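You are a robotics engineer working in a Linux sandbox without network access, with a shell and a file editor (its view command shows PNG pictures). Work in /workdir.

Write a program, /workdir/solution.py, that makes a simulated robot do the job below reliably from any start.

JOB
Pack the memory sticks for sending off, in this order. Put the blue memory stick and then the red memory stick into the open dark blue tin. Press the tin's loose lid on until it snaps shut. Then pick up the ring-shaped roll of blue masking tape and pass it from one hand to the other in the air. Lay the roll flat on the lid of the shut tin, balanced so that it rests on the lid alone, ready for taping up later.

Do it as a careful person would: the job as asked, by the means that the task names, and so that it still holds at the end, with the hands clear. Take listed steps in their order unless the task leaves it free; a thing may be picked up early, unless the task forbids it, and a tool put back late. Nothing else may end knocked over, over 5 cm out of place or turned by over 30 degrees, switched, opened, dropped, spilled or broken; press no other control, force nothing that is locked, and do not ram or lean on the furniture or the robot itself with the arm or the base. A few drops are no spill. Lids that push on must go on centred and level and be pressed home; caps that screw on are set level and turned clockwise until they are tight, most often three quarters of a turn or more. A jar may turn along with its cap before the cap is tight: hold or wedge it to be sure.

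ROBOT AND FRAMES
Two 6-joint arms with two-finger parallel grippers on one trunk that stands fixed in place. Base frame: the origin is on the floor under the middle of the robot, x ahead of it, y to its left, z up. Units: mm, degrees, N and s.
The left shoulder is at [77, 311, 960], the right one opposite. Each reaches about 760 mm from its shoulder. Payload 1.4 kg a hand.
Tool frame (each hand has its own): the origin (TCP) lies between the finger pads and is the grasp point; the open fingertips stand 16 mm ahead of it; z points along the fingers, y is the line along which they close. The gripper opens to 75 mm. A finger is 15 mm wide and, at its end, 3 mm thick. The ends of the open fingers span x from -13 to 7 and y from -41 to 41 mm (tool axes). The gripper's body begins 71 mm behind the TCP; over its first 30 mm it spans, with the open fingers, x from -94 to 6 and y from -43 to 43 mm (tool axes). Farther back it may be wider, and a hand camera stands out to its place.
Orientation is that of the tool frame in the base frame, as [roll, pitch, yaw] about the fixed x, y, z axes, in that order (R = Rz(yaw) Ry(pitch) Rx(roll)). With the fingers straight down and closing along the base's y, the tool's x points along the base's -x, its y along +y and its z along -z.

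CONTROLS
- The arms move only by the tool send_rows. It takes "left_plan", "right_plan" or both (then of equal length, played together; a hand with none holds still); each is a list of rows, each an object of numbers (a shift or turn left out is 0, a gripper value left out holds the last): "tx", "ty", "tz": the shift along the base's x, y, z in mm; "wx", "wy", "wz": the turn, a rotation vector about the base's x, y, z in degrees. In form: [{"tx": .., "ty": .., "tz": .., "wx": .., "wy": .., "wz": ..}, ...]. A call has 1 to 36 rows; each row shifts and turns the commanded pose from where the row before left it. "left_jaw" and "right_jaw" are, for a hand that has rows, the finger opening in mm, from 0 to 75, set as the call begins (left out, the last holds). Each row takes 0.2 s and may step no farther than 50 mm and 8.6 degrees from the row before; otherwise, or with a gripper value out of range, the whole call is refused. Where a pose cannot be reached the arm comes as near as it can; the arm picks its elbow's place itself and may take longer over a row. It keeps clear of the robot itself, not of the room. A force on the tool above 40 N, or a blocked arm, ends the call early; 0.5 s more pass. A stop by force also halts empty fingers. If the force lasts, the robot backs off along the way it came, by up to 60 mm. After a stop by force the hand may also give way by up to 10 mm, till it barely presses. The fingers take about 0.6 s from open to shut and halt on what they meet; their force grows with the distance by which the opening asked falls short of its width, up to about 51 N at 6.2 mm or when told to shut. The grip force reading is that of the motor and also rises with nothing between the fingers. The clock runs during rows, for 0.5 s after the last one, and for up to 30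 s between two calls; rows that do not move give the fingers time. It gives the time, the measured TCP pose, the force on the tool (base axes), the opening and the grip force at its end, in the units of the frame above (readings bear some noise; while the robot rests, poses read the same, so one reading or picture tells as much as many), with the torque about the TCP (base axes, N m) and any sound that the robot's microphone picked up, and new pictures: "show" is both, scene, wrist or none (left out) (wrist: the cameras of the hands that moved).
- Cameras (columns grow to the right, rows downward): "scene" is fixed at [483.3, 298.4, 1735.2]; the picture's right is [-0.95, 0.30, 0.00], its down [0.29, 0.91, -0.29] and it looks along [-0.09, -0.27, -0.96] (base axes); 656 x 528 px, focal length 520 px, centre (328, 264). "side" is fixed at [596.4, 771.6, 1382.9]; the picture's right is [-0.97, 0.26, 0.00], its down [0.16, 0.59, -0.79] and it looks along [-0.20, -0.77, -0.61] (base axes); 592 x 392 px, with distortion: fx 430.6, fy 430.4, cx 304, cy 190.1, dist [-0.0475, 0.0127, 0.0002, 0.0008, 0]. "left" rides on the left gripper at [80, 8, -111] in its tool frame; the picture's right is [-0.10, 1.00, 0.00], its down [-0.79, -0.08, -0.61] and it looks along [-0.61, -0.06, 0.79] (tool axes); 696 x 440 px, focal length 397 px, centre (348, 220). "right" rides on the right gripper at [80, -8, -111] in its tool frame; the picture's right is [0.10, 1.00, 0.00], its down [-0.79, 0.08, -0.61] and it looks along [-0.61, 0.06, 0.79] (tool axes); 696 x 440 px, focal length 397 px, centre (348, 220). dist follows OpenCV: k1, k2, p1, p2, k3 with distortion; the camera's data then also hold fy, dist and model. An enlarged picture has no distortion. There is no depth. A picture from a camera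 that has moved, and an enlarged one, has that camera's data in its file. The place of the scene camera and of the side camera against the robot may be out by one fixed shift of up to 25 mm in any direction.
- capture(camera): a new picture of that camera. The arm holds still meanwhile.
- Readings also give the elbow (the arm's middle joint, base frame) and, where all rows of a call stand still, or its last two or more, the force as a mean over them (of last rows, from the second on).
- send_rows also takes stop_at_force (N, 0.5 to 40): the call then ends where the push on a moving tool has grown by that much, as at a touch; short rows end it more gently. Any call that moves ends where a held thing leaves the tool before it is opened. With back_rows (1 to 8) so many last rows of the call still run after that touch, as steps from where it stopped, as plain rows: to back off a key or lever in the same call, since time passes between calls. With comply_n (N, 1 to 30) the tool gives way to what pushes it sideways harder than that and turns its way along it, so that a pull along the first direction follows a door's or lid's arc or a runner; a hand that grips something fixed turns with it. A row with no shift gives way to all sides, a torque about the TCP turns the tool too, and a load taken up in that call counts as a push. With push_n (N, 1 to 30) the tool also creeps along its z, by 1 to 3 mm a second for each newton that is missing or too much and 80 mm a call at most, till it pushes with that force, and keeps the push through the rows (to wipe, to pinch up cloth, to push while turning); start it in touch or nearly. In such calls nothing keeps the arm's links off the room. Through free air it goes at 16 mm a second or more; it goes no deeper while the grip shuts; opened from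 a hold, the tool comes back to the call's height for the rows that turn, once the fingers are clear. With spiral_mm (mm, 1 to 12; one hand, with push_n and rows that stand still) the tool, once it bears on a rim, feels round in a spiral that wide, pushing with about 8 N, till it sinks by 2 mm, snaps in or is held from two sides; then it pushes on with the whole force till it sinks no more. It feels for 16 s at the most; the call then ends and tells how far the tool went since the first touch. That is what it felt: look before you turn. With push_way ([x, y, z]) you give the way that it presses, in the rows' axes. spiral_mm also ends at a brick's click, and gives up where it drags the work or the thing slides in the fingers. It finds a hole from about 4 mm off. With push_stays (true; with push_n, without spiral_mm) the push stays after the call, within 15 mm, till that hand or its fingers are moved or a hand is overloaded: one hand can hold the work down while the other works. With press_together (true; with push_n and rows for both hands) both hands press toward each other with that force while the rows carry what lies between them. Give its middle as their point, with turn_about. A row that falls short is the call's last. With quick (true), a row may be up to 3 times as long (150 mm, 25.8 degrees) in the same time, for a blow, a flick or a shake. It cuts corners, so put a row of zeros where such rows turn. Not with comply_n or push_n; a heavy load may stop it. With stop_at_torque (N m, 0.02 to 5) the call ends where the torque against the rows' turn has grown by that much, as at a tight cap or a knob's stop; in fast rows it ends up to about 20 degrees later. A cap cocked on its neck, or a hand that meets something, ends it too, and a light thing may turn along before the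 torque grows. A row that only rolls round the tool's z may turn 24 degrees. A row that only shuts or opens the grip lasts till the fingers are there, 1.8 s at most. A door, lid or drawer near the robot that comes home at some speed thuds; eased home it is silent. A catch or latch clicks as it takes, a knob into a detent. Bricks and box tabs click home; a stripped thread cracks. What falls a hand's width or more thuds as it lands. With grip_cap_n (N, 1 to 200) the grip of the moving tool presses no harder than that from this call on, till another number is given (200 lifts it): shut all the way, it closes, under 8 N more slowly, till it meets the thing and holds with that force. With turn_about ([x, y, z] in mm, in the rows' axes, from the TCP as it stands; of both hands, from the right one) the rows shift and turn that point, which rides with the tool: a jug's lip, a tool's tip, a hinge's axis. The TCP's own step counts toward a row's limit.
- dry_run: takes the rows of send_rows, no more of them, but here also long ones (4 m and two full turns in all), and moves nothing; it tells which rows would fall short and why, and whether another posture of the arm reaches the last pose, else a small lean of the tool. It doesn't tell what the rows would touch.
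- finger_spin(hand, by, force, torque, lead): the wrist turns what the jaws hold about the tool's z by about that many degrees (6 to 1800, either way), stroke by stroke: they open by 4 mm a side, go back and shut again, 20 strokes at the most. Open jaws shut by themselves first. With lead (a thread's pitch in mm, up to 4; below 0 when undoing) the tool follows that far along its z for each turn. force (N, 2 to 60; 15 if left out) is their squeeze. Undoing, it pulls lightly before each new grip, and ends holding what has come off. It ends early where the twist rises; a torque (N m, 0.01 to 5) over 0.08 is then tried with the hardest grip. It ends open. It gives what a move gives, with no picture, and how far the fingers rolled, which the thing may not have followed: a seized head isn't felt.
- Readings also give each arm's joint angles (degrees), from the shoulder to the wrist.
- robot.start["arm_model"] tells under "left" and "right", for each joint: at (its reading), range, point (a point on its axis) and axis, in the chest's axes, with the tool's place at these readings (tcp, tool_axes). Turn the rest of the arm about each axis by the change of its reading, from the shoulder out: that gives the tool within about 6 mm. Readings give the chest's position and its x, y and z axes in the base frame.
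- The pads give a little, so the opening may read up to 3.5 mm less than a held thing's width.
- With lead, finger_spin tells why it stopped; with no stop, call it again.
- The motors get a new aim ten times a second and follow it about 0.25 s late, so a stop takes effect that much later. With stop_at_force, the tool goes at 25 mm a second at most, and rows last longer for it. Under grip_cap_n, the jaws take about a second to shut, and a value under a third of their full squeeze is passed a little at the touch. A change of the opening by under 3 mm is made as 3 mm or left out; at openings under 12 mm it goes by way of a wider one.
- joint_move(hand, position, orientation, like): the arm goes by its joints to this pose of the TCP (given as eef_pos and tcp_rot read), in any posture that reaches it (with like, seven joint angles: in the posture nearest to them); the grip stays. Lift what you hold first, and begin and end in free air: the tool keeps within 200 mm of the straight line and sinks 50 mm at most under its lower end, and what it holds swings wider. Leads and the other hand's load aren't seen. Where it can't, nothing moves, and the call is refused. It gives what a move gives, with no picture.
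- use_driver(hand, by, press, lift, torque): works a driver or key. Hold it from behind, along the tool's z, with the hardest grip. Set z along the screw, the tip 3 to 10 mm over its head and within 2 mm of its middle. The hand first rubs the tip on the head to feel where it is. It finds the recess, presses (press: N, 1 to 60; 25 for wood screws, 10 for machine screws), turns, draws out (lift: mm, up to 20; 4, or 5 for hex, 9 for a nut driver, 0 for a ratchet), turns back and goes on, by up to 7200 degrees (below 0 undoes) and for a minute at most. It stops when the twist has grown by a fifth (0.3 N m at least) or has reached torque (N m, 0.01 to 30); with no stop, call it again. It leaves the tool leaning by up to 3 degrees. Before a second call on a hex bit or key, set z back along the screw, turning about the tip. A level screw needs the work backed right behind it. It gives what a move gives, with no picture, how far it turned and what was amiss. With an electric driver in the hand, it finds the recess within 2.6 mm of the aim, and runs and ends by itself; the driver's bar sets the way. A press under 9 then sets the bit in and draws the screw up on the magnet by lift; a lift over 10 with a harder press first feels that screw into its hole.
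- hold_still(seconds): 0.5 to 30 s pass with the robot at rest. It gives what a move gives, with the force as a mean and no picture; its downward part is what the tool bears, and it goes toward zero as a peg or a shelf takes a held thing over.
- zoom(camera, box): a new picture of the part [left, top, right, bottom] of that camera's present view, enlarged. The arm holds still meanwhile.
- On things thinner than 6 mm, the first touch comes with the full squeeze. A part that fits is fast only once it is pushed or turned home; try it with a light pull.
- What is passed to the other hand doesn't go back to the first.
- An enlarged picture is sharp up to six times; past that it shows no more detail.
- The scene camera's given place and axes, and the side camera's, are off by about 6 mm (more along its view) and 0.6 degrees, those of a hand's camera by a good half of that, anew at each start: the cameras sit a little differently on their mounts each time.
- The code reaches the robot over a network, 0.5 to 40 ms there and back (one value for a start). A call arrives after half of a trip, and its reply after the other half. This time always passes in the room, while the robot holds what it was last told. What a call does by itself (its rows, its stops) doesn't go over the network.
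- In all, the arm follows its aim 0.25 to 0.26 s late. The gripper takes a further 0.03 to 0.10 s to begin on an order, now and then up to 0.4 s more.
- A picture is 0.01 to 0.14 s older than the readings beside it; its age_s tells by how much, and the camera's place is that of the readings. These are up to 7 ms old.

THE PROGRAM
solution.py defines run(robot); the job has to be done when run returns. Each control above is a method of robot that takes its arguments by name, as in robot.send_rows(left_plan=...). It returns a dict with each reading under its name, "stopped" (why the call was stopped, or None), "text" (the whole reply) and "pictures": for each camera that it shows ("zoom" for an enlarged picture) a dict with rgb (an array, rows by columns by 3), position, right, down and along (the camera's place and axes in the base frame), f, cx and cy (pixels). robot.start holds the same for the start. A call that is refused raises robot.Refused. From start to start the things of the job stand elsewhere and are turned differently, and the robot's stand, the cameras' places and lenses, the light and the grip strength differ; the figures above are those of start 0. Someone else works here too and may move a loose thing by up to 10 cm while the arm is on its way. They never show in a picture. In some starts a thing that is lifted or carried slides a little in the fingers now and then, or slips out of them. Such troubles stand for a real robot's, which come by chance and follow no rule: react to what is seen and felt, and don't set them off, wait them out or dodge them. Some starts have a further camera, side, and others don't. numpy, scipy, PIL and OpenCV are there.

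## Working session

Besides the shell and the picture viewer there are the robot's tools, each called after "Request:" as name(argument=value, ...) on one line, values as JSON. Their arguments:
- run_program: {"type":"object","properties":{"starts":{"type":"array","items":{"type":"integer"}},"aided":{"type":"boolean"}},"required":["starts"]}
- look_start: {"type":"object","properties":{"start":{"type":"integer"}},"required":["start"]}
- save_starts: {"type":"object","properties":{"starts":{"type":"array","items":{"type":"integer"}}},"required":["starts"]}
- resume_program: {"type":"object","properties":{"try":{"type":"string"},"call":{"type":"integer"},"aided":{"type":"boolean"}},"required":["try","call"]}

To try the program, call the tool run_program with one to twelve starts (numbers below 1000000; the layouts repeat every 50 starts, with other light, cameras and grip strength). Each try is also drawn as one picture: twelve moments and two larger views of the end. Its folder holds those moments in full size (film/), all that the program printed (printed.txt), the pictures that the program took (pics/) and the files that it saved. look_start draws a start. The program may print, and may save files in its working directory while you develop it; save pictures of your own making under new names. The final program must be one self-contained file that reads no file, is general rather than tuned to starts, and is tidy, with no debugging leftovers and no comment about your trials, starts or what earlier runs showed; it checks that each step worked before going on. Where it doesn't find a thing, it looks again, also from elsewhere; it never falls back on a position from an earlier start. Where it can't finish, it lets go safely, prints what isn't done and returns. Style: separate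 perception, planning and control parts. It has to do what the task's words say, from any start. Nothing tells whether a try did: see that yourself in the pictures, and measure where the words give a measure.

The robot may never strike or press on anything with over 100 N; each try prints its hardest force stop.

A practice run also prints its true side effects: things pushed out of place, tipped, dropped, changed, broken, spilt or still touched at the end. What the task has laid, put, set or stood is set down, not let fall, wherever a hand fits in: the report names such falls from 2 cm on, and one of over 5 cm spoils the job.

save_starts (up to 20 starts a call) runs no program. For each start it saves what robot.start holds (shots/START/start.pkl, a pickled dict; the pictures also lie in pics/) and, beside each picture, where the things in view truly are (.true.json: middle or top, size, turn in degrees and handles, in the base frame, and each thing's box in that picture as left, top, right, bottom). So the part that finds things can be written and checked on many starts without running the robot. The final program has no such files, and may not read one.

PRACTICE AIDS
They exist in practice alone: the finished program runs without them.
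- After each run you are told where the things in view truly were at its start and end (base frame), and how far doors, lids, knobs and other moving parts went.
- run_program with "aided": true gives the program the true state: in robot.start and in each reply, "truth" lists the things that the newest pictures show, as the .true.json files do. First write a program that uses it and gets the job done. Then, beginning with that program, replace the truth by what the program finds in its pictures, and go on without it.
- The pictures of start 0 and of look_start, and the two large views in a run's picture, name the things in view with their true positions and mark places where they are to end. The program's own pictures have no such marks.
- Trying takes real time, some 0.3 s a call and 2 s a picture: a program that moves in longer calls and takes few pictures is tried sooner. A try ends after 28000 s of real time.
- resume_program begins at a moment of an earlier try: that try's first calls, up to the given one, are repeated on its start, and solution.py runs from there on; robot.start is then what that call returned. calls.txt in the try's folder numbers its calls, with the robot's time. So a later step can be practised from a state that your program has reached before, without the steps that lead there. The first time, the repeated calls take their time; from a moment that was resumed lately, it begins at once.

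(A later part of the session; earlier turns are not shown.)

```bash
cd /workdir && cat src/p5_plan.py
```

```text
# ======================================================================================
# Planning: grips and goals
# ======================================================================================

CARRY_HEIGHT = 45.0         # of the lowest part of a hand or its load over the desk, on the way
SIDES = {"left": 1, "right": -1}        # each hand takes the roll's wall on its own side


@dataclass
class Grip:
    tool: np.ndarray        # in the thing's frame
    width: float            # of what lies between the fingers
    opening: float          # before they shut
    force: float
    cost: float
    pitch: float
    hands: tuple = HANDS


@dataclass
class Transfer:
    """A hand takes a thing and brings it to goal, a pose in the bearer's frame, or hands it on to another."""
    name: str
    hand: str
    grip: Grip
    bearer: str
    goal: np.ndarray
    merit: float = 0.0
    then: "Transfer" = None


def touching(point, heading, pitch):
    """The tool with the lowest edge of its fingertips at point's height."""
    tool = tool_pose(point + turn((0, 0, heading)) @ (5 * np.sin(np.radians(pitch)), 0, 0), heading, pitch)
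    return raised(tool, point[2] - carry(tool, finger_end(1, 0))[:, 2].min())


def make_grips():
    def grip(point, heading, pitch, width, opening, cost=0.0, force=20.0, hands=HANDS):
        return Grip(touching(point, heading, pitch), width, opening, force, cost + abs(pitch - 15) / 10, pitch, hands)

    product, pitches = itertools.product, (-10, 0, 10, 17, 24, 30, 36)
    stick = [grip((0, 0, 0), heading, pitch, 56, opening, (72 - opening) / 2)
             for heading, pitch, opening in product((90, -90), pitches, (72, 64))]
    stick += [grip((6, 0, 0), heading, pitch, 18, 40, 5) for heading, pitch in product((0, 180), pitches)]
    lid = [grip((x, 0, 0), heading, pitch, 61, opening, abs(x) / 8 + (OPEN - opening) / 2, force=35)
           for x, heading, pitch, opening in product((0, -20, 20), (0, 180), pitches[:-2], (OPEN, 68))]
    tin = [grip((x, 0, 7), heading, pitch, 60, OPEN, abs(x) / 8)
           for x, heading, pitch in product((0, -20, 20), (0, 180), pitches)]
    # The fingers widen on one side only: the tips are set off so that the pads bear evenly on the curved wall.
    roll = [grip(turn((0, 0, heading)) @ (0.35 * (pitch - 25), 47 * SIDES[hand], 7), heading, pitch, 18, 46,
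                 force=35, hands=(hand,))
            for heading, hand, pitch in product(range(0, 360, 15), HANDS, (5, 12, 20, 28, 35))]
    return {"blue stick": stick, "red stick": stick, "lid": lid, "tin": tin, "shut tin": tin, "roll": roll}


GRIPS = make_grips()
BEARERS = {"blue stick": "tin", "red stick": "tin", "lid": "tin", "roll": "shut tin"}      # in the job's order
GOALS = {   # where each thing belongs, in its bearer's frame; the sticks lie side by side
    **{name: [flat_pose(0, y, TIN_FLOOR, yaw) for y in (-12, 12) for yaw in (0, 180)] for name in STICKS},
    "lid": [flat_pose(0, 0, 18, yaw) for yaw in (0, 180)],
    "roll": [flat_pose(0, 0, 20, yaw) for yaw in range(0, 360, 15)],
}


def release_opening(name, grip):
    """Inside the tin there is little room to open the fingers."""
    return grip.width + 7 if name in STICKS else grip.opening


@functools.lru_cache(None)
def gripper_points(opening):
    """Points all over the gripper and its camera, in the tool frame."""
    blocks = [share * part[:, None] + (1 - share) * part for part in (*gripper_parts(opening), CAMERA_BOX)
              for share in (0.12, 0.25, 0.38, 0.5)]
    return np.unique(np.vstack([block.reshape(-1, 3) for block in blocks]).round(), axis=0)


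def bulk(world, hand, opening):
    """Points of a hand and its load, in the tool frame."""
    load = world.load(hand)
    parts = [carry(world.on_bearer(load), SHAPES[load].body)] if load else []
    return np.vstack([gripper_points(round(opening)), *parts])


def clearance(points, layout):
    """The least distance from points to the things of a layout; below 0 if they reach into one."""
    least = 99.0
    points = points[points[:, 2] < points[:, 2].min() + 70]
    for name, frame in layout.items():
        shape = SHAPES[name]
        x, y, z = carry(inverse(frame), points).T
        aside, above = outside_by(x, y, *shape.size[:2], shape.radius), z - shape.size[2]
        if shape.wall:
            aside = np.maximum(aside, -aside - shape.wall)
        apart = np.where(np.minimum(aside, above) > 0, np.hypot(aside, above), np.maximum(aside, above))
        least = min(least, apart.min())
    return least


def without(layout, *names):
    return {name: frame for name, frame in layout.items() if name not in names}


# ======================================================================================
# Planning: what to move where
# ======================================================================================

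class Planner:
    """Chooses hands, grips and places. A layout gives the poses of the things that are not in a hand."""

    TIGHT, EASY, AMPLE = 2.0, 7.0, 12.0         # slack of the joints
    WRISTS_APART = 155.0                        # the robot keeps its wrists from coming much nearer

    def __init__(self, world):
        self.world = world
        self.is_free = lambda points: np.ones(len(points), bool)
        self.taker = None                       # the hand that the roll has been passed to

    def layout(self):
        world = self.world
        return {name: world.frame(name) for name in world.anchors
                if not any(world.moves_with(name, hand) for hand in HANDS)}

    def ease(self, hand, tool):
        """The slack that an arm has at a pose and on the way down to it."""
        slack = self.world.slack(hand, tool)
        return slack if slack < 0 else min(slack, self.world.slack(hand, raised(tool, 30)))

    def holds(self, name, layout, hands=HANDS):
        """The ways to take a thing, as transfers without a goal, best first."""
        found, others = [], without(layout, name)
        for hand, grip in itertools.product(hands, GRIPS[name]):
            tool = layout[name] @ grip.tool
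            ease = self.ease(hand, tool) if hand in grip.hands else 0
            if ease >= self.TIGHT:
                points = carry(tool, gripper_points(grip.opening))
                room = clearance(points, others)
                if room > 1.5:
                    clutter = 1 - self.is_free(points[points[:, 2] < points[:, 2].min() + 25]).mean()
                    merit = min(ease, 16) / 2 + min(room, 8) - grip.cost - 10 * clutter
                    found.append(Transfer(name, hand, grip, None, None, merit))
        return sorted(found, key=lambda hold: -hold.merit)

    def complete(self, holds, layout, bearer, goals, margin):
        """The best transfer that begins with one of these holds and ends at one of the goals, or None."""
        base, best = layout[bearer] if bearer in layout else self.world.frame(bearer), None
        for hold, goal in itertools.product(holds, goals):
            if best and hold.merit + 13 <= best.merit:
                break
            tool = base @ goal @ hold.grip.tool
            ease = self.ease(hold.hand, tool)
            if ease >= margin:
                others = without(layout, *[name for name in layout if self.world.moves_with(name, hold.name)])
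                inside = STICKS if hold.name not in STICKS and bearer != "desk" else ()
                room = min(clearance(carry(tool, gripper_points(release_opening(hold.name, hold.grip))), others),
                           clearance(carry(base @ goal, SHAPES[hold.name].body), without(others, bearer, *inside)))
                twist = abs(self.world.joints_for(hold.hand, tool)[5])
                merit = hold.merit + min(ease, 16) / 2 + min(room, 5) - twist / 60
                if room > 1 and (best is None or merit > best.merit):
                    best = replace(hold, bearer=bearer, goal=goal, merit=merit)
        return best

    def passing(self, layout, margin):
        """The best way for one hand to take up the roll and for the other to lay it down, or None.

        Hands that differ in pitch have more room side by side.
        """
        options = []
        for giver, taker in (HANDS, HANDS[::-1]):
            takes = self.holds("roll", layout, [giver])
            grips = {grip.pitch: grip for grip in GRIPS["roll"] if takes and taker in grip.hands}
            lays = [self.complete([Transfer("roll", taker, grip, None, None, -grip.cost)], layout,
                                  BEARERS["roll"], GOALS["roll"], margin) for grip in grips.values()]
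            options += [replace(take, then=lay, merit=take.merit + lay.merit + abs(take.grip.pitch - lay.grip.pitch) / 4)
                        for take in takes for lay in lays if lay]
        return max(options, key=lambda option: option.merit, default=None)

    def in_turn(self, names, layout, margin):
        """The first of the transfers that bring these things where they belong, or None if any fails."""
        layout, plans = dict(layout), []
        for name in names:
            if name == "roll" and "tin" in layout:
                layout = {**without(layout, "tin", "lid", *STICKS), "shut tin": layout["tin"]}
            if name == "roll" and not self.taker:
                plans.append(self.passing(layout, margin))
            else:
                holds = self.holds(name, layout, [self.taker] if name == "roll" else HANDS)
                plans.append(self.complete(holds, layout, BEARERS[name], GOALS[name], margin))
            if plans[-1] is None:
                return None
            layout[name] = layout[BEARERS[name]] @ (plans[-1].then or plans[-1]).goal
        return plans[0]

    def spots(self, name, near):
        """Free places for a thing in the desk's frame, those first that differ least from a pose."""
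        world, shape = self.world, SHAPES[name]
        others = {other: frame for other, frame in self.layout().items() if not world.moves_with(other, name)}
        outline = rounded_solid(shape.size[0] + 30, shape.size[1] + 30, shape.radius + 15,
                                [(inset, 0) for inset in (0, 10, 20)], 6)
        shifts, turns = range(-200, 201, 20), range(-80, 81, 20) if shape.period else range(-180, 180, 45)
        for x, y, yaw in sorted(itertools.product(shifts, shifts, turns),
                                key=lambda move: np.hypot(*move[:2]) / 50 + abs(move[2]) / 35):
            spot = flat_pose(near[0, 3] + x, near[1, 3] + y, 0, yaw_of(near) + yaw)
            points = carry(world.frame("desk") @ spot, outline)
            if self.is_free(points).mean() > 0.98 and clearance(points, others) > 3:
                yield spot

    def make_room(self, moved, names):
        """A transfer of one thing across the desk after which all of these things can be dealt with, or None."""
        world, layout = self.world, self.layout()
        holds = self.holds(moved, layout, [self.taker] if moved == "roll" and self.taker else HANDS)[:20]
        for spot in itertools.islice(self.spots(moved, layout[moved]), 600 if holds else 0):
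            move = world.frame("desk") @ spot @ inverse(layout[moved])
            after = {name: move @ frame if world.moves_with(name, moved) else frame for name, frame in layout.items()}
            plan = self.complete(holds, layout, "desk", [spot], self.EASY)
            if plan and self.in_turn(names, after, self.AMPLE):
                return plan
        return None

    def next_transfer(self, names):
        """What to move next so as to get these things where they belong."""
        layout, first = self.layout(), names[:1]
        names = first + [name for name in names[1:] if name in layout and self.holds(name, without(layout, "tin"))]
        plan = (self.in_turn(names, layout, self.EASY) or self.make_room(BEARERS[names[0]], names)
                or self.in_turn(first, layout, self.TIGHT))
        for moved in sorted(layout, key=lambda name: (name != BEARERS[names[0]], name != names[0])):
            plan = plan or self.make_room(moved, first)
        if plan is None:
            raise StepFailed(f"no way was found to move the {names[0]}")
        return plan

    def as_held(self, plan):
        """A transfer with its grip as it has turned out; a stick that has rolled a little will fall flat by itself."""
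        held = self.world.on_bearer(plan.name)
        if plan.name in STICKS:
            held[:3, :3] = plan.grip.tool[:3, :3].T
        return replace(plan, grip=replace(plan.grip, tool=inverse(held)))

    def end_of(self, plan):
        """The tool's pose at the end of a transfer under way."""
        return self.world.frame(plan.bearer) @ plan.goal @ self.as_held(plan).grip.tool

    @staticmethod
    def facing_ahead(grip):
        """The turn of the roll that makes a hand on its wall point straight ahead."""
        return pose(rotation=turn((0, 0, np.degrees(np.arctan2(*grip.tool[:2, 1])))))

    def taking(self, plan, lean):
        """The taker's grip in the roll's frame: across from the giver, and leaning away from it."""
        grip, side = plan.then.grip, SIDES[plan.then.hand]
        pivot = pose((0, 47 * side, 16))
        leaned = pivot @ pose((0, 0, -4), turn((-side * lean, 0, 0))) @ inverse(pivot)
        return inverse(self.facing_ahead(self.as_held(plan).grip)) @ leaned @ self.facing_ahead(grip) @ grip.tool

    def meeting(self, plan, least_lean):
        """Where the giver holds the roll out, level and low between the arms, and how far the taker leans."""
        world, hands, giving = self.world, (plan.hand, plan.then.hand), self.as_held(plan).grip
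        middle = np.mean([arm.base for arm in world.kinematics.values()], axis=0) + (0, 0, world.desk() + CARRY_HEIGHT)
        for ahead, lean in itertools.product(range(420, 299, -20), least_lean + np.arange(0, 16, 3)):
            ring = pose(middle + (ahead, 0, 0)) @ self.facing_ahead(giving)
            tools = ring @ giving.tool, ring @ self.taking(plan, lean)
            if min(map(world.slack, hands, tools)) > self.EASY:
                if length(np.subtract(*map(world.wrist_as_read, hands, tools))) > self.WRISTS_APART:
                    return tools[0], lean
        raise StepFailed("no place was found to pass the roll")

    def set_aside(self, plan, near):
        """A transfer of a held thing to a free place on the desk."""
        for spot in self.spots(plan.name, near):
            aside = self.complete([self.as_held(plan)], self.layout(), "desk", [spot], self.EASY)
            if aside:
                return aside
        raise StepFailed(f"no place was found for the {plan.name}")

    # Poses on the way

    def parked(self, hand):
        base = self.world.kinematics[hand].base
        offset = np.array([180, 160 * np.sign(base[1]), self.world.desk() + 195])
        return tool_pose(base + offset, np.degrees(np.arctan2(offset[1], offset[0])), 0)

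    def sweep(self, hand):
        """Poses from which a hand's camera overlooks its half of the desk."""
        base = self.world.kinematics[hand].base
        return [tool_pose(np.array([base[0] + 270, base[1] * share, self.world.desk() + 180]), 0, -10)
                for share in (0.95, 0.3)]

    def within_reach(self, hand, tool):
        """A pose in free air, leaned and shifted as little as will let the arm get there."""
        inward = (self.world.kinematics[hand].base - tool[:3, 3]) * (1, 1, 0)
        inward /= length(inward)
        for lean, shift in sorted(itertools.product(range(-16, 17, 4), range(-40, 41, 10)),
                                  key=lambda change: abs(change[0]) + abs(change[1]) / 2):
            changed = nudged(tool, np.r_[shift * inward, lean * np.cross((0, 0, 1), inward)])
            if self.world.slack(hand, changed) > 1:
                return changed
        return tool

    def viewpoint(self, hand, name):
        """The steepest easy pose from which an empty hand has a good look at a thing."""
        over = carry(self.world.frame(name), (0, 0, SHAPES[name].size[2])) + (0, 0, CARRY_HEIGHT + 10)
        way = over - self.world.kinematics[hand].base
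        heading = np.degrees(np.arctan2(way[1], way[0]))
        tools = [touching(over - 35 * turn((0, 0, heading))[:, 0], heading, pitch) for pitch in range(0, 41, 5)]
        return self.within_reach(hand, max(tools, key=lambda tool: min(self.ease(hand, tool), self.AMPLE)))

    def nearest_hand(self, name):
        return min(HANDS, key=lambda hand: length((self.world.frame(name)[:3, 3] - self.world.kinematics[hand].base)[:2]))

    def over(self, hand, tool):
        """The tool raised to where the hand and its load pass over everything."""
        points = carry(tool, bulk(self.world, hand, OPEN))
        floor = self.world.desk() + CARRY_HEIGHT
        height = max(floor - points[:, 2].min(), self.hover_height(hand, tool, OPEN) + 5)
        return self.within_reach(hand, raised(tool, height))

    def hover_height(self, hand, tool, opening):
        """How far over a pose the hand and its load have room to settle."""
        points, layout = carry(tool, bulk(self.world, hand, opening)), self.layout()
        return next((height for height in range(14, 60, 3) if clearance(points + (0, 0, height), layout) > 12), 60)

    def run_up(self, hand, tool):
        """A small level offset from which every joint that matters comes to a pose without turning back."""
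        outward = (tool[:3, 3] - self.world.kinematics[hand].base) * (1, 1, 0)
        return (3 * np.cross((0, 0, SIDES[hand]), outward) - 4 * outward) / length(outward)

    def beside(self, hand, name, tool):
        """A pose near the tool's goal from which the camera looks past the load at what will bear it."""
        tool = self.over(hand, tool)
        across = tool[:3, 1] * (1, 1, 0)
        back = np.cross((0, 0, 1), across)
        offset = self.world.on_bearer(name)[1, 3]
        sides = [np.sign(offset)] if abs(offset) > 20 else [1, -1]
        shifts = [(offset + 85 * side) * across + way * back for side in sides for way in (45, 75)]
        if name in STICKS:
            shifts = [35 * back + (0, 0, 10)]
        shift = max(shifts, key=lambda shift: min(self.world.slack(hand, shifted(tool, shift)), self.AMPLE))
        views = (self.within_reach(hand, shifted(tool, share * shift)) for share in (1, 0.8, 0.6, 0.4))
        return next((view for view in views if self.world.slack(hand, view) > 0), tool)
```

```bash
cd /workdir && cat src/p0_head.py src/p1_shapes.py
```

```text
"""Pack two memory sticks into a tin, press its lid on and lay a roll of tape on the lid.

Units: mm, degrees, N.  Poses are 4 x 4 matrices in the base frame unless named otherwise.
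Parts: geometry, perception, planning, control, and the job itself.
"""
import functools
import itertools
from dataclasses import dataclass, replace

import cv2
import numpy as np
from scipy.spatial.transform import Rotation

HANDS = ("left", "right")


class StepFailed(Exception):
    """A step did not work; the text says why."""


# ======================================================================================
# Geometry
# ======================================================================================

def turn(vector):
    """Rotation matrix of a rotation vector."""
    return cv2.Rodrigues(np.radians(np.asarray(vector, float)))[0]


def turn_vector(matrix):
    axis = np.array([matrix[2, 1] - matrix[1, 2], matrix[0, 2] - matrix[2, 0], matrix[1, 0] - matrix[0, 1]]) / 2
    sine, cosine = np.linalg.norm(axis), (np.trace(matrix) - 1) / 2
    if cosine < -0.9:
        return Rotation.from_matrix(matrix).as_rotvec(degrees=True)
    return axis * np.degrees(np.arctan2(sine, cosine)) / max(sine, 1e-12)


def pose(position=(0, 0, 0), rotation=None):
    result = np.eye(4)
    result[:3, 3] = position
    if rotation is not None:
        result[:3, :3] = rotation
    return result


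def flat_pose(x, y, z, yaw):
    return pose((x, y, z), turn((0, 0, yaw)))


def inverse(frame):
    return pose(-frame[:3, :3].T @ frame[:3, 3], frame[:3, :3].T)


def carry(frame, points):
    return np.asarray(points, float) @ frame[:3, :3].T + frame[:3, 3]


def nudged(frame, change):
    """The frame shifted by change[:3] and turned about its own origin by change[3:]."""
    return pose(frame[:3, 3] + change[:3], turn(change[3:]) @ frame[:3, :3])


def shifted(frame, shift):
    return pose(frame[:3, 3] + shift, frame[:3, :3])


def raised(frame, height):
    return shifted(frame, (0, 0, height))


def difference(goal, frame):
    """The change that nudges frame onto goal."""
    return np.r_[goal[:3, 3] - frame[:3, 3], turn_vector(goal[:3, :3] @ frame[:3, :3].T)]


def yaw_of(frame):
    return np.degrees(np.arctan2(frame[1, 0], frame[0, 0]))


def tilt_of(frame):
    return np.degrees(np.arccos(min(1.0, abs(frame[2, 2]))))


def wrap(angle, period=360):
    return (angle + period / 2) % period - period / 2


def length(vector):
    return float(np.linalg.norm(vector))


def box(xs, ys, zs):
    return np.array(list(itertools.product(xs, ys, zs)), float)


def outside_by(x, y, size_x, size_y, radius):
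    """Signed distance to a rounded rectangle."""
    dx, dy = np.abs(x) - size_x / 2 + radius, np.abs(y) - size_y / 2 + radius
    return np.hypot(np.maximum(dx, 0), np.maximum(dy, 0)) + np.minimum(np.maximum(dx, dy), 0) - radius


def rounded_loop(size_x, size_y, radius, z, spacing=2.0):
    """Points and outward normals round a rounded rectangle (a circle if radius is half the size)."""
    points, normals = [], []
    half = np.array([size_x, size_y]) / 2 - radius
    corners = half * np.array([(1, 1), (-1, 1), (-1, -1), (1, -1)])
    for k, corner in enumerate(corners):
        count = max(2, round(radius * np.pi / 2 / spacing))
        for angle in np.pi / 2 * (k + (np.arange(count) + 0.5) / count):
            normals.append((np.cos(angle), np.sin(angle)))
            points.append(corner + radius * np.array(normals[-1]))
        side = np.round([np.cos(np.pi / 2 * (k + 1)), np.sin(np.pi / 2 * (k + 1))])
        edge = corners[(k + 1) % 4] - corner
        count = round(length(edge) / spacing)
        for part in (np.arange(count) + 0.5) / max(count, 1):
            normals.append(side)
            points.append(corner + radius * side + part * edge)
    column = np.ones((len(points), 1))
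    return np.hstack([points, z * column]), np.hstack([normals, 0 * column])


def rounded_solid(size_x, size_y, radius, levels, spacing=2.0):
    """Surface points of an upright solid; levels are (inset, z)."""
    return np.vstack([rounded_loop(size_x - 2 * inset, size_y - 2 * inset,
                                   max(radius - inset, 0.1), z, spacing)[0] for inset, z in levels])


class Kinematics:
    """Closed-form model of one arm, with its link sizes taken from the robot's own description."""

    MOVING = [0, 1, 3, 4, 5, 6]

    def __init__(self, model, chest):
        points = np.array(model["point"]) + chest
        axes = np.array(model["axis"])
        upper, fore = points[3] - points[1], points[4] - points[3]
        wrist = points[5] + axes[5] * ((points[4] - points[5]) @ axes[5])
        self.base = np.array([*points[0][:2], 0.0])
        self.sign = np.sign(axes[0][2])
        self.shoulder = np.array([length(points[1][:2] - points[0][:2]), 0, points[1][2]])
        self.links = length(upper), length(fore), length(wrist - points[4])
        self.crook = model["at"][3] - np.degrees(np.arccos(upper @ fore / length(upper) / length(fore)))
        self.wrist = np.array(model["tool_axes"]) @ (wrist - chest - model["tcp"])
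        self.limits = np.array(model["range"])[self.MOVING]

    def forward(self, joints):
        heading = turn((0, 0, self.sign * joints[0]))
        pitch = joints[1] + joints[2] + joints[3]
        slopes = np.radians([joints[1], joints[1] + joints[2] - self.crook, pitch])
        wrist = self.shoulder + [np.sin(slopes) @ self.links, 0, np.cos(slopes) @ self.links]
        rotation = (heading @ turn((0, pitch, 0)) @ turn((self.sign * (joints[4] - 90), 0, 0))
                    @ turn((0, 0, self.sign * joints[5])))
        return pose(self.base + heading @ wrist - rotation @ self.wrist, rotation)

    def joints_for(self, tool):
        """Joint angles for a tool pose, or None where it is too far away."""
        upper, fore, link = self.links
        wrist = carry(tool, self.wrist) - self.base
        heading = np.degrees(np.arctan2(wrist[1], wrist[0]))
        local = turn((0, 0, -heading)) @ tool[:3, :3]
        pitch = np.arctan2(local[0, 2], local[2, 2]) % (2 * np.pi)
        swing = np.degrees(np.arcsin(np.clip(-local[1, 2], -1, 1)))
        roll = np.degrees(np.arctan2(local[1, 0], local[1, 1]))
        out = np.hypot(wrist[0], wrist[1]) - self.shoulder[0] - link * np.sin(pitch)
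        up = wrist[2] - self.shoulder[2] - link * np.cos(pitch)
        cosine = (out ** 2 + up ** 2 - upper ** 2 - fore ** 2) / (2 * upper * fore)
        if abs(cosine) > 1:
            return None
        bend = np.arccos(cosine)
        lift = np.degrees(np.arctan2(out, up) - np.arctan2(fore * np.sin(bend), upper + fore * cosine))
        elbow = np.degrees(bend) + self.crook
        return np.array([self.sign * heading, lift, elbow, np.degrees(pitch) - lift - elbow,
                         90 + self.sign * swing, self.sign * roll])

    def room(self, joints):
        """Degrees left to the nearest joint limit or to a straight elbow."""
        return min((joints - self.limits[:, 0]).min(), (self.limits[:, 1] - joints).min(),
                   (joints[2] - self.crook - 6) / 2)

    def slack(self, tool):
        joints = self.joints_for(tool)
        return -99.0 if joints is None else self.room(joints)


# ======================================================================================
# Perception: what the things and the gripper look like
# ======================================================================================

NOMINAL_DESK_Z = 750.0      # first guess only: the hand cameras measure it
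TIP = np.array([0.85, 0, 16])   # midway between the fingertips, in the tool frame
OPEN = 75.0


@dataclass
class Line:
    """A line on a thing that shows in pictures."""
    points: np.ndarray
    normals: np.ndarray
    kind: str               # "border" of the thing's colour, a "step" from dark to bright, or a bright "ridge"
    facing: float = 0       # seen only where its normal faces to (or, below 0, from) the camera by this cosine
    spread: float = 0.15    # how well the model knows its place
    colour: str = ""        # inside a border, if not the thing's own


@dataclass
class Shape:
    """A thing, with its origin in the middle of its underside and x along its length."""
    size: tuple
    radius: float           # of its corners
    body: np.ndarray
    colour: str
    lines: tuple = ()
    outline: bool = True    # whether the silhouette of body is a dependable line
    period: int = 360       # it looks the same when turned by this; 0 if round
    wall: float = 0.0       # thickness of its wall if it is hollow
    pieces: tuple = ()      # convex parts, if one can look through it


def make_stick(colour):
    """The coloured body lies toward +x; the metal plug takes the other 12 mm."""
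    body = rounded_solid(43.5, 17.6, 1.7, [(1, 0), (0, 1), (0, 6.9), (1, 7.9)]) + (6, 0, 0)
    return Shape((56, 18, 8), 2, body, colour)


def make_roll():
    points, normals = rounded_loop(82.3, 82.3, 41.15, 24.9, 3)
    section = box((41, 56.5), (0,), (0, 25))
    pieces = [np.vstack([section @ turn((0, 0, angle + step)) for step in (0, 15)]) for angle in range(0, 360, 15)]
    return Shape((112, 112, 25), 56, rounded_solid(111.7, 111.7, 55.85, [(0, 0), (0, 24.8)], 3), "tape",
                 (Line(points, -normals, "border"),), period=0, wall=18, pieces=tuple(pieces))


def lid_print(z):
    """The white frame and the red band that are printed on the lid."""
    band, normals = rounded_loop(14.65, 48.0, 0.1, z)
    straight = np.abs(normals).max(1) == 1
    return (Line(*rounded_loop(72.85, 39.8, 2.5, z), "ridge", spread=0.03),
            Line(band[straight] - (32.55, 0, 0), normals[straight], "border", spread=0.2, colour="reddish"))


SHAPES = {
    "blue stick": make_stick("blue"),
    "red stick": make_stick("red"),
    "tin": Shape((94, 59, 17), 12, rounded_solid(94, 59, 12, [(1.5, 0), (0, 2), (0, 17)]), "dark",
                 (Line(*rounded_loop(93.1, 58.0, 12, 16.2), "border", facing=-0.03),
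                  Line(*rounded_loop(87.7, 52.6, 11, 15.8), "step", facing=0.35, spread=0.8),
                  Line(*rounded_loop(88.8, 53.7, 9.8, 1.85), "step", facing=0.35, spread=0.4)),
                 outline=False, period=180, wall=3),
    "lid": Shape((96, 61, 3), 13, rounded_solid(96, 61, 13, [(0, 0), (0, 2), (1, 3)]), "dark",
                 lid_print(3), outline=False),
    "shut tin": Shape((96, 61, 20), 13, rounded_solid(96, 61, 13, [(2.5, 0), (0, 17), (0, 19), (1, 20)]), "dark",
                      (*lid_print(20), Line(*rounded_loop(95.6, 60.6, 13, 19.2), "border", facing=-0.03, spread=0.3)),
                      outline=False),
    "roll": make_roll(),
}
STICKS = ("blue stick", "red stick")
TIN_FLOOR = 4.0
TIN_MOUTH = rounded_loop(88, 53, 9.5, 16.5)[0]


def tool_pose(tip, heading, pitch, swing=0.0):
    """The tool with its fingertips at tip, pointing down and by pitch along the heading, away from its camera."""
    rotation = turn((0, 0, heading)) @ turn((swing, 0, 0)) @ turn((0, 180 - pitch, 0))
    return pose(tip - rotation @ TIP, rotation)


def finger_end(side, opening):
    """Corners of the last 21 mm of a finger, in the tool frame."""
    corners = ((5.85, 16, 2.45), (6.65, 15, 2.45), (-4.95, 16, 2.45), (6.35, -5, 6.3), (-23.1, -5, 6.3))
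    return np.array([(x, side * (opening / 2 + out), z) for x, z, thick in corners for out in (0, thick)])


def finger_root(side, opening):
    corners = ((6.4, -5, 6.3), (-23.1, -5, 6.3), (7, -45, 22), (-65, -45, 22), (7, -72, 24), (-94, -72, 24))
    return np.array([(x, side * (opening / 2 + out), z) for x, z, thick in corners for out in (0, thick)])


def gripper_parts(opening):
    """Convex pieces of the gripper, in the tool frame."""
    fingers = [part(side, opening) for part in (finger_end, finger_root) for side in (-1, 1)]
    return fingers + [box((7, -94), (-50, 50), (-61, -90)), box((-10, -78), (-34, 34), (-90, -200))]


CAMERA_BOX = box((66, 102), (-22, 22), (-100, -134))


# ======================================================================================
# Perception: pictures
# ======================================================================================

# The colours that may meet at the border of a thing; one named twice stands against any other.
BORDERS = {"blue": [("blue", "blue"), ("not wood", "wood")], "red": [("red", "red"), ("not wood", "wood")],
           "tape": [("tape", "tape"), ("dark", "wood")], "dark": [("dark", "wood")], "black": [("black", "wood")],
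           "reddish": [("reddish", "reddish")]}


def soft(value, width):
    """A smooth step from 0 to 1 as value passes 0."""
    return (0.5 + 0.5 * np.tanh(value / (2 * width))).astype(np.float32)


def without_holes(values):
    """A colour map with the gaps filled that lettering leaves in it."""
    outlines = cv2.findContours((values > 0.5).astype(np.uint8), cv2.RETR_EXTERNAL, cv2.CHAIN_APPROX_SIMPLE)[0]
    return cv2.erode(cv2.drawContours(np.zeros_like(values), outlines, -1, 1.0, cv2.FILLED), np.ones((3, 3), np.uint8))


class Picture:
    """A camera picture with maps of the colours that matter, balanced against the desk's wood."""

    def __init__(self, data, wood=None):
        left, _, right = np.linalg.svd(np.c_[data["right"], data["down"], data["along"]])
        self.pose = pose(data["position"], left @ right)
        self.focal = np.array([data["f"], data.get("fy", data["f"])])
        self.centre = np.array([data["cx"], data["cy"]])
        self.distortion = data.get("dist")
        self.rgb = np.asarray(data["rgb"], np.float32)
        self.height, self.width = self.rgb.shape[:2]
        smooth = cv2.GaussianBlur(self.rgb, (0, 0), 0.8) + 4
        r, g, b = cv2.split(smooth)
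        wooden = (r > 0.9 * g) & (r < 1.5 * g) & (g > 1.1 * b) & (g < 2.0 * b) & (r > 80)
        if wooden.mean() > 0.03:
            wood = np.median(smooth[wooden], axis=0)
        self.wood = np.array([210.0, 175.0, 115.0]) if wood is None else wood
        r, g, b = cv2.split(np.log(smooth / self.wood).astype(np.float32))
        light = (r + g + b) / 3
        self.maps = {
            "wood": soft(0.32 - (b - r), 0.05) * soft(0.27 - (r - g), 0.04) * soft(light + 1.6, 0.1)
            * soft(r - g + 0.2, 0.04) * soft(b - r + 0.7, 0.1),
            "blue": soft(b - r - 0.85, 0.1) * soft(b - g - 0.66 + 0.3 * np.clip(light + 0.8, -1, 0), 0.04),
            "tape": soft(b - r - 0.7, 0.08) * soft(b - g - 0.55, 0.03),
            "cool": soft(b - r - 0.85, 0.1),
            "red": soft(r - g - 0.33, 0.05) * soft(r + 2.2, 0.1),
            "reddish": soft(r - g - 0.1, 0.025) * soft(r + 2.2, 0.1),       # red, even under glare
            "dark": np.maximum(soft(b - r - 0.42, 0.05), soft(-1.6 - light, 0.15)),
            "black": soft(-0.7 - light, 0.1),
            "light": light,
        }
        self.maps["not wood"] = 1 - self.maps["wood"]
        for colour in ("blue", "red"):
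            self.maps[colour] = np.maximum(self.maps[colour], without_holes(self.maps[colour]) - self.maps["wood"])

    def project(self, points):
        """Pixels of points given in the camera's frame."""
        flat = points[..., :2] / np.maximum(points[..., 2:], 1.0)
        if self.distortion is not None:
            square = np.minimum((flat ** 2).sum(-1, keepdims=True), 2.0)
            flat = flat * (1 + self.distortion[0] * square + self.distortion[1] * square ** 2)
        return flat * self.focal + self.centre

    def cover(self, parts, margin):
        """Mask of what convex parts (camera frame) hide."""
        mask = np.zeros((self.height, self.width), np.uint8)
        for part in parts:
            if part[:, 2].min() > 5:
                cv2.fillConvexPoly(mask, cv2.convexHull(self.project(part).astype(np.int32)), 1)
        return cv2.dilate(mask, np.ones((2 * margin + 1,) * 2, np.uint8))

    def shows(self, pixels, hidden):
        inside = ((pixels > 4) & (pixels < (self.width - 4, self.height - 4))).all(1)
        columns, rows = np.where(inside[:, None], pixels, 0).astype(int).T
        return inside & (hidden[rows, columns] == 0)

    def silhouette(self, body, view, spacing=3.0):
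        """Points of a convex body on its silhouette, with the outward directions in the picture."""
        pixels = self.project(carry(view, body))
        first = cv2.convexHull(pixels.astype(np.float32), returnPoints=False)[:, 0]
        second = np.roll(first, -1)
        edges = pixels[second] - pixels[first]
        sizes = np.linalg.norm(edges, axis=1) + 1e-9
        way = np.r_[0, np.cumsum(sizes)]
        spacing = max(spacing, way[-1] / 250)
        places = np.arange(spacing / 2, way[-1], spacing)
        index = np.searchsorted(way, places) - 1
        part = ((places - way[index]) / sizes[index])[:, None]
        normals = np.c_[edges[:, 1], -edges[:, 0]] / sizes[:, None]
        normals *= np.sign((normals * (pixels[first] - pixels.mean(0))).sum())
        return body[first[index]] * (1 - part) + body[second[index]] * part, normals[index]

    def line_in_view(self, line, view):
        """The points of a line that can show, with the directions across it in the picture."""
        eye = inverse(view)[:3, 3]
        rays = eye - line.points
        facing = (rays * line.normals).sum(1) / np.linalg.norm(rays, axis=1)
        keep = facing / line.facing > 1 if line.facing else np.full(len(rays), eye[2] > line.points[0, 2])
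        points, normals = line.points[keep], line.normals[keep]
        pixels = self.project(carry(view, points))
        along = self.project(carry(view, points + np.cross((0, 0, 1), normals))) - pixels
        across = np.c_[along[:, 1], -along[:, 0]] / (np.linalg.norm(along, axis=1)[:, None] + 1e-9)
        outward = self.project(carry(view, points + normals)) - pixels
        return points, across * np.sign((across * outward).sum(1))[:, None]

    @staticmethod
    def _profiles(image, pixels, across, offsets, breadth):
        along = np.c_[-across[:, 1], across[:, 0]]
        total = 0
        for step in range(-breadth, breadth + 1):
            grid = pixels[:, None] + offsets[:, None] * across[:, None] + step * along[:, None] - 0.5
            total = total + cv2.remap(image, grid.astype(np.float32), None, cv2.INTER_LINEAR,
                                      borderMode=cv2.BORDER_REPLICATE)
        return total / (2 * breadth + 1)

    def seek(self, pixels, across, reach, kind, colour):
        """Where a line truly lies across each predicted pixel, and whether it was found there."""
        offsets = np.arange(-np.ceil(reach) - 4, np.ceil(reach) + 4.1, 0.5)
        values = self._profiles(self.rgb, pixels, across, offsets, 3 if kind == "step" else 1)
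        if kind == "ridge":
            values = values[..., 1:].mean(2)
            strength = values[:, 8:-8] - np.maximum(values[:, 3:-13], values[:, 13:-3])
        elif kind == "step":
            strength = (values[:, 9:-7] - values[:, 7:-9]).sum(2) / np.sqrt(3)
        else:
            strength = np.linalg.norm(values[:, 9:-7] - values[:, 7:-9], axis=2)
        merit = strength * np.exp(-0.5 * (offsets[8:-8] / (1.5 * reach)) ** 2)
        fitting = np.full_like(strength, kind != "border")
        for pair in BORDERS[colour] if kind == "border" else ():
            inner, outer = (self._profiles(self.maps[name], pixels, across, offsets, 1) for name in pair)
            fitting = np.maximum(fitting, inner[:, 2:-14] * (1 - outer if pair[0] == pair[1] else outer)[:, 14:-2])
        peaks = (strength[:, 1:-1] >= strength[:, :-2]) & (strength[:, 1:-1] > strength[:, 2:])
        best = (peaks * (merit * fitting)[:, 1:-1]).argmax(1) + 1
        rows = np.arange(len(best))
        before, top, after = (strength[rows, best + k] for k in (-1, 0, 1))
        fine = np.clip(0.5 * (before - after) / np.minimum(before - 2 * top + after, -1e-6), -1, 1)
        found = peaks[rows, best - 1] & (top > 3) & (fitting[rows, best] > 0.35)
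        return pixels + (offsets[8:-8][best] + 0.5 * fine)[:, None] * across, found
```

```bash
cd /workdir && cat src/p2_find.py src/p4_eyes.py src/p6_arm.py
```

```text
# ======================================================================================
# Perception: finding things roughly
# ======================================================================================

@dataclass
class Sighting:
    frame: np.ndarray
    score: float


class TopView:
    """A picture's colour maps as seen from straight above, on a level plane."""

    def __init__(self, picture, camera, hidden, area, z, cell):
        (x0, x1), (y0, y1) = area
        self.x, self.y = np.meshgrid(np.arange(x0, x1, cell), np.arange(y0, y1, cell))
        self.eye, self.z, self.cell = camera[:3, 3], z, cell
        points = carry(inverse(camera), np.dstack([self.x, self.y, np.full_like(self.x, z)]))
        grid = (picture.project(points) - 0.5).astype(np.float32)
        self.seen = cv2.remap((hidden == 0).astype(np.float32), grid, None, cv2.INTER_NEAREST)
        self.seen[points[..., 2] < 30] = 0
        self.maps = {name: cv2.remap(values, grid, None, cv2.INTER_LINEAR)
                     for name, values in picture.maps.items()}

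    def evidence(self, name, on_desk):
        """For each region of a thing's pattern: its weight and a map from -1 (against) to 1 (for)."""
        maps = self.maps
        own = maps[SHAPES[name].colour]
        if name == "roll":
            return {"face": (0.55, 2 * own - 1), "around": (0.3, 1 - 2 * own), "bore": (0.15, 1 - 2 * own)}
        around = maps["wood"] - own if on_desk else 1 - 2 * own
        if name in ("lid", "shut tin"):
            face = 1 - 2 * (maps["wood"] + maps["red"] + maps["blue"])
            return {"face": (0.3, face), "band": (0.4, 2 * maps["reddish"] - 1), "around": (0.3, around)}
        if name == "tin":
            return {"face": (0.55, own + maps["red"] - maps["wood"]), "around": (0.45, around)}
        stroke = np.ones((int(3 / self.cell) * 2 + 1,) * 2, np.uint8)
        writing = cv2.morphologyEx(maps["light"], cv2.MORPH_TOPHAT, stroke)
        return {"face": (0.4, 2 * own - 1), "label": (0.2, np.minimum(6 * writing, 1) - 2 * maps["wood"]),
                "plug": (0.1, 1 - 2 * (maps["wood"] + maps["red"] + maps["cool"])),
                "around": (0.3, maps["wood"] - maps["red"] - maps["tape"] if on_desk else around)}

    def pattern(self, name, yaw, smear):
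        """Masks of a thing's regions; smear is where its foot shows against its top."""
        size_x, size_y, _ = SHAPES[name].size
        half = int((np.hypot(size_x, size_y) / 2 + 8 + length(smear)) / self.cell)
        x, y = np.meshgrid(*[np.arange(-half, half + 1) * self.cell] * 2)
        cos, sin = np.cos(np.radians(yaw)), np.sin(np.radians(yaw))

        def local(part):
            dx, dy = x - part * smear[0], y - part * smear[1]
            return cos * dx + sin * dy, cos * dy - sin * dx

        def edge(u, v):
            if "stick" in name:
                return np.minimum(outside_by(u - 6, v, 44, 18, 2), outside_by(u + 22, v, 12, 12, 1))
            return outside_by(u, v, size_x, size_y, SHAPES[name].radius)

        u, v = local(0)
        top = edge(u, v)
        whole = np.min([edge(*local(part)) for part in (0, 0.5, 1)], axis=0)
        regions = {"face": top < -1, "around": (whole > 1.5) & (whole < 7)}
        if name == "roll":
            regions["face"] &= top > -14
            regions["bore"] = (top < -17) & (top > -26)
        elif name in ("lid", "shut tin"):
            band = outside_by(u + 32.7, v, 14.5, 48, 0)
            regions["band"] = band < -1
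            regions["face"] &= band > 2
        elif name == "tin":
            regions["face"] &= top > -12
        else:
            regions["label"] = outside_by(u - 6, v, 32, 8, 0) < 0
            regions["plug"] = regions["face"] & (u < -18)
            regions["face"] &= (u > -15) & ~regions["label"]
        return regions

    def search(self, name, allowed, count=1, on_desk=True):
        """The best places of a thing whose top lies in this plane, best first."""
        shape = SHAPES[name]
        height = shape.size[2]
        middle = np.array([self.x.mean(), self.y.mean()])
        smear = (self.eye[:2] - middle) * height / max(self.eye[2] - self.z + height, 30)
        evidence = {region: (weight, (np.clip(values, -1, 1) * self.seen).astype(np.float32))
                    for region, (weight, values) in self.evidence(name, on_desk).items()}
        yaws = np.arange(0, shape.period, 10.0) if shape.period else np.zeros(1)
        scores = []
        for yaw in yaws:
            means = {region: cv2.filter2D(evidence[region][1], -1, mask.astype(np.float32) / max(mask.sum(), 1),
                                          borderType=cv2.BORDER_CONSTANT)
                     for region, mask in self.pattern(name, yaw, smear).items()}
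            total = sum(evidence[region][0] * mean for region, mean in means.items())
            scores.append(0.7 * total + 0.3 * np.minimum(means["face"], means["around"]))
        scores = np.array(scores)
        peaks = np.where(allowed(self.x, self.y), scores.max(0), -1)
        sightings = []
        for _ in range(count):
            row, column = np.unravel_index(peaks.argmax(), peaks.shape)
            x, y, k = self.x[row, column], self.y[row, column], scores[:, row, column].argmax()
            before, best, after = scores[[k - 1, k, (k + 1) % len(yaws)], row, column]
            yaw = yaws[k] + 5 * (before - after) / min(before - 2 * best + after, -1e-6)
            sightings.append(Sighting(flat_pose(x, y, self.z - height, yaw), float(peaks[row, column])))
            peaks[np.hypot(self.x - x, self.y - y) < 40] = -1
        return sightings


# ======================================================================================
# Perception: looking
# ======================================================================================

WORK_AREA = ((220, 780), (-500, 520))       # x and y range in which things are sought


class View:
    """One picture, and the measuring of things in it."""

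    def __init__(self, world, camera, picture):
        self.world, self.camera, self.picture = world, camera, picture
        if camera in HANDS:
            world.note_reading(camera, picture.pose @ inverse(world.mounts[camera]))
        world.allow_for_motion()

    def cover(self, parts, margin=3):
        to_camera = inverse(self.world.camera(self.camera))
        return self.picture.cover([carry(to_camera, part) for part in parts], margin)

    def robot_parts(self):
        world, parts = self.world, []
        joint = box(*[(-45, 45)] * 3)
        for hand in HANDS:
            tool = world.tool(hand)
            parts += [carry(tool, part) for part in gripper_parts(world.openings[hand])]
            if hand != self.camera:
                wrist = carry(tool, world.kinematics[hand].wrist)
                parts += [carry(tool, CAMERA_BOX), np.vstack([joint + wrist, joint + wrist + (0, 0, 70),
                                                              joint + world.elbows[hand]])]
        return parts

    def hidden(self, name):
        """Mask of where the robot or another thing would hide this thing."""
        world = self.world
        eye, to_thing = world.camera(self.camera)[:3, 3], inverse(world.frame(name))

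        def distance(thing):
            return length(carry(world.frame(thing), (0, 0, SHAPES[thing].size[2])) - eye)

        def hides(other):
            if world.moves_with(name, other) or other in STICKS and world.bearer(other) == "tin":
                return False
            return world.bearer(other) in (*HANDS, name) or distance(other) < distance(name)

        parts = [part for part in self.robot_parts() if carry(to_thing, part)[:, 2].max() > SHAPES[name].size[2]]
        mask = self.cover(parts + [carry(world.frame(other), piece) for other in world.anchors if hides(other)
                                   for piece in SHAPES[other].pieces or [SHAPES[other].body]])
        if name in STICKS and world.bearer(name) == "tin":
            mask |= cv2.dilate(1 - self.cover([carry(world.frame("tin"), TIN_MOUTH)], 0), np.ones((5, 5), np.uint8))
        return mask

    def shows(self, name):
        """The share of a thing that should be in plain sight."""
        points = carry(self.world.view_of(name, self.camera)(None), SHAPES[name].body)
        return (self.picture.shows(self.picture.project(points), self.hidden(name)) & (points[:, 2] > 30)).mean()

    def measure_fingers(self):
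        """Learns from the fingertips where the camera sits on the hand."""
        world, picture = self.world, self.picture

        def view_at(state):
            return inverse(world.mount(self.camera, state))

        expected, covariance = world.expect(view_at)
        fit = fit_lines(picture, lambda view: finger_lines(picture, world.openings[self.camera], view),
                        np.zeros(picture.rgb.shape[:2], np.uint8), expected, expected, covariance,
                        min(8 * np.sqrt(np.trace(covariance[:3, :3])), 24))
        if fit.support > 0.7:
            world.absorb(view_at, fit)
        return fit.support > 0.7

    def unclaimed(self, name, frame):
        """A function that tells which places, given in a frame, aren't known to be another thing's."""
        world = self.world
        others = [(inverse(frame) @ world.frame(other))[:3, 3] for other in world.anchors
                  if other != name and name not in STICKS]
        return lambda x, y: np.all([np.hypot(x - a, y - b) > 25 for a, b, level in others if abs(level) < 3]
                                   + [np.isfinite(x)], axis=0)

    def candidates(self, name, count):
        """The best rough matches of a thing all over the desk."""
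        top = TopView(self.picture, self.world.camera(self.camera), self.cover(self.robot_parts()),
                      WORK_AREA, self.world.desk() + SHAPES[name].size[2], 2.0)
        return top.search(name, self.unclaimed(name, self.world.frame("desk")), count)

    def sight(self, name, radius):
        """The best rough match of a thing in its own plane, within radius of where it is believed to be."""
        world, shape = self.world, SHAPES[name]
        frame, half = world.frame(name), radius + shape.size[0] / 2 + 20
        top = TopView(self.picture, inverse(frame) @ world.camera(self.camera), self.hidden(name),
                      [(-half, half)] * 2, shape.size[2], 1.0 if half < 120 else 1.5)
        unclaimed = self.unclaimed(name, frame)
        best, = top.search(name, lambda x, y: (np.hypot(x, y) < radius) & unclaimed(x, y),
                           on_desk=world.bearer(name) == "desk")
        yaw = wrap(yaw_of(best.frame), shape.period) if shape.period else 0
        return Sighting(frame @ flat_pose(*best.frame[:3, 3], yaw), best.score)

    def expect(self, name, freedom=np.zeros(6)):
        """A thing's pose in the camera's frame and its covariance, given some more freedom on its bearer."""
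        world = self.world
        expected, covariance = world.expect(world.view_of(name, self.camera))
        axes = np.kron(np.eye(2), world.view_of(world.bearer(name), self.camera)(None)[:3, :3]) * freedom
        return expected, covariance + axes @ axes.T

    def fit(self, name, start=None, freedom=np.zeros(6)):
        """Fits a thing's lines, beginning where it is believed to be or at another pose."""
        picture = self.picture
        expected, covariance = self.expect(name, freedom)
        doubt = np.sqrt(np.trace(covariance[:3, :3])) + np.radians(np.sqrt(np.trace(covariance[3:, 3:]))) * 30
        if start is not None:
            expected, doubt = inverse(self.world.camera(self.camera)) @ start, 2.0
        reach = min(2 * doubt, 7) * picture.focal[0] / max(expected[2, 3], 50)
        return fit_lines(picture, lambda view: thing_lines(picture, name, view), self.hidden(name),
                         expected, expected, covariance, reach)

    def measure(self, name, radius=0):
        """Measures a thing where it is believed to be or, failing that, within radius; tells if it was there."""
        world = self.world
        held = world.bearer(name) in HANDS
        freedom = SLIPPED if held else ROUGH
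        at_rest, moved = self.expect(name), self.expect(name, freedom)

        def credit(fit):
            return (fit.count >= 20) * (fit.support - np.clip((world.surprise(fit, *moved) - 4) / 15, 0, 0.2))

        fits = [self.fit(name)]
        if radius and (credit(fits[0]) < 0.95 or world.surprise(fits[0], *at_rest) > 4):
            sighting = self.sight(name, radius)
            start = sighting.frame if sighting.score > 0.25 else world.frame(name)
            starts = [None, start] + [start @ pose(shift) for shift in ((6, 0, 0), (-6, 0, 0), (0, 6, 0), (0, -6, 0))]
            if held:
                starts += [shifted(world.frame(name), world.frame(world.bearer(name))[:3, :3] @ (x, 0, z))
                           for x in (0, -6, 6) for z in (5, -5, 10, -10, 15)]
            for start in starts:
                fits.append(self.fit(name, start, freedom))
                if max(map(credit, fits)) > 0.95 and len(fits) > 2:
                    break
        best = max(fits, key=credit)
        askew = world.surprise(best, *moved) > 7
        if credit(best) < 0.6 or askew and "tin" in name:
            return False
        if world.surprise(best, *at_rest) > 5:
            world.loosen(name, freedom + 3 * LOOSE * askew)
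        world.absorb(world.view_of(name, self.camera), best)
        return True


class Eyes:
    """Takes pictures and keeps the world's estimate up to date."""

    LIKELY, CERTAIN = 0.98, 1.3     # quality of a match: its lines' support plus half its colours' score

    def __init__(self, robot, world):
        self.robot, self.world = robot, world

    def view(self, camera):
        return View(self.world, camera, Picture(self.robot.capture(camera=camera)["pictures"][camera]))

    def enlarge(self, view, frame, radius):
        """A closer view of what lies within radius of a pose."""
        picture = view.picture
        point = carry(inverse(self.world.camera(view.camera)), frame[:3, 3])
        size = np.array([picture.width, picture.height])
        half = np.clip(radius * picture.focal[0] / point[2] / picture.height, 1 / 12, 0.5) * size
        middle = np.clip(picture.project(point), half, size - half)
        corners = np.r_[middle - half, middle + half].round().astype(int).tolist()
        reply = self.robot.zoom(camera=view.camera, box=corners)
        return View(self.world, view.camera, Picture(reply["pictures"]["zoom"], picture.wood))

    def find(self, name, view, guesses=()):
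        """Seeks a thing all over the desk, and near guesses (pose, bearer); tells if it was found."""
        world, matches = self.world, []
        places = [(sighting.frame, "desk", 12) for sighting in view.candidates(name, 4) if sighting.score > 0.25]
        for frame, bearer, radius in places + [(*guess, 35) for guess in guesses]:
            world.put(name, frame, bearer, ROUGH)
            close = self.enlarge(view, frame, SHAPES[name].size[0] / 2 + radius + 18)
            sighting = close.sight(name, radius)
            fit = close.fit(name, sighting.frame)
            matches.append((fit.support + sighting.score / 2, sighting.frame, bearer, fit))
            if matches[-1][0] > self.CERTAIN:
                break
        quality, frame, bearer, fit = max(matches, key=lambda match: match[0], default=[0] * 4)
        if quality < self.LIKELY:
            world.forget(name)
            return False
        world.put(name, frame, bearer, ROUGH)
        world.absorb(world.view_of(name, view.camera), fit)
        return True

    def free_desk(self, view):
        """A function that tells which points lie over desk that has none but the known things on it."""
        world, maps = self.world, view.picture.maps
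        known = view.cover([carry(world.frame(name), SHAPES[name].body) for name in world.anchors], 4)
        taken = ((maps["wood"] < 0.5) | (maps["light"] < -0.9)) & (known == 0)

        def is_free(points):
            points = np.c_[points[:, :2], np.full(len(points), world.desk())]
            return view.picture.shows(view.picture.project(carry(inverse(world.camera(view.camera)), points)), taken)

        return is_free


# ======================================================================================
# Control: one arm
# ======================================================================================

class Arm:
    """Brings a hand to true poses, making up for the readings' errors and the joints' friction."""

    FRICTION = np.array([0.21, 0.7, 0.35, 0.27, 0.3, 0.27])     # degrees by which a joint trails
    STIFFNESS = np.radians([80, 80, 80, 10, 10, 10])            # N m for each degree

    def __init__(self, robot, world, hand):
        self.robot, self.world, self.hand = robot, world, hand
        self.kinematics = world.kinematics[hand]
        self.command = world.readings[hand]     # where the tool would be read without friction
        self.sounds = ""                        # all that was heard since this was last emptied
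        self.reply = None

    @property
    def tool(self):
        return self.world.tool(self.hand)

    @property
    def opening(self):
        return self.world.openings[self.hand]

    def send(self, commands, opening=None, **options):
        """Plays a list of commanded poses, and tells whether it got to the end."""
        steps = []
        for command in commands:
            way = difference(command, self.command)
            for left in range(int(max(length(way[:3]) / 48, length(way[3:]) / 8.3)) + 1, 0, -1):
                steps.append(np.round(difference(command, self.command) / left, 1))
                self.command = nudged(self.command, steps[-1])
        for first in range(0, len(steps), 36):
            rows = [dict(zip(("tx", "ty", "tz", "wx", "wy", "wz"), step.tolist())) for step in steps[first:first + 36]]
            if opening is not None:
                options[f"{self.hand}_jaw"] = float(opening)
            try:
                self.reply = self.robot.send_rows(**{f"{self.hand}_plan": rows}, **options)
            except self.robot.Refused as refusal:
                self.command = self.world.readings[self.hand]
                raise StepFailed(f"a move was refused: {refusal}") from refusal
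            self.world.note(self.reply)
            self.sounds += str(self.reply.get("heard", ""))
            if self.reply["stopped"] or "out of reach" in self.reply["text"]:
                self.command = self.world.readings[self.hand]
                return False
        return True

    def joints_for(self, goal):
        joints = self.world.joints_for(self.hand, goal)
        if joints is None or self.kinematics.room(joints) < 0:
            raise StepFailed(f"the {self.hand} arm cannot reach {np.round(goal[:3, 3])}")
        return joints

    def path_to(self, goal, pace):
        """Commands that lead the joints evenly to a true pose, each ahead by its friction."""
        now, forward = self.world.joints[self.hand], self.kinematics.forward
        way = self.joints_for(goal) - now
        lead = np.sign(way) * self.FRICTION * (np.abs(way) > 0.25 * self.FRICTION)
        samples = [forward(now + part * way) for part in np.linspace(0, 1, 11)]
        steps = np.array([difference(after, before) for before, after in zip(samples, samples[1:])])
        count = 15 * max(np.linalg.norm(steps[:, :3], axis=1).max() / pace,
                         np.linalg.norm(steps[:, 3:], axis=1).max() / 8)
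        parts = np.linspace(0, 1, int(count) + 3)
        parts = parts * parts * (3 - 2 * parts)
        points, errors = bulk(self.world, self.hand, self.opening), self.world.joint_errors(self.hand)
        lowest = np.array([carry(forward(now + errors + part * way), points)[:, 2].min() for part in parts])
        commands = []
        for part, dip in zip(parts, (1 - parts) * lowest[0] + parts * lowest[-1] - lowest):
            command = forward(now + lead + part * way)
            lifted = raised(command, max(dip, 0))
            commands.append(lifted if self.kinematics.slack(lifted) > 0 else command)
        return commands

    def move(self, goal, pace=35, opening=None):
        if not self.send(self.path_to(goal, pace), opening):
            raise StepFailed(f"the {self.hand} arm was stopped: {self.reply['stopped'] or 'out of reach'}")

    def push_down(self, force):
        """Winds the joints up so that the fingertips, which must be in touch, push straight down."""
        joints, forward = self.world.joints[self.hand], self.kinematics.forward
        true = joints + self.world.joint_errors(self.hand)
        rises = np.array([(forward(true + 0.1 * unit) - forward(true))[2] @ (*TIP, 1) for unit in np.eye(6)])
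        lead = -force * rises / np.radians(0.1) / 1000 / self.STIFFNESS
        return self.send([forward(joints + lead + np.clip(lead, -self.FRICTION, self.FRICTION))] * 2)

    def set_jaw(self, opening, **options):
        self.send([self.command] * 4, opening, **options)
```

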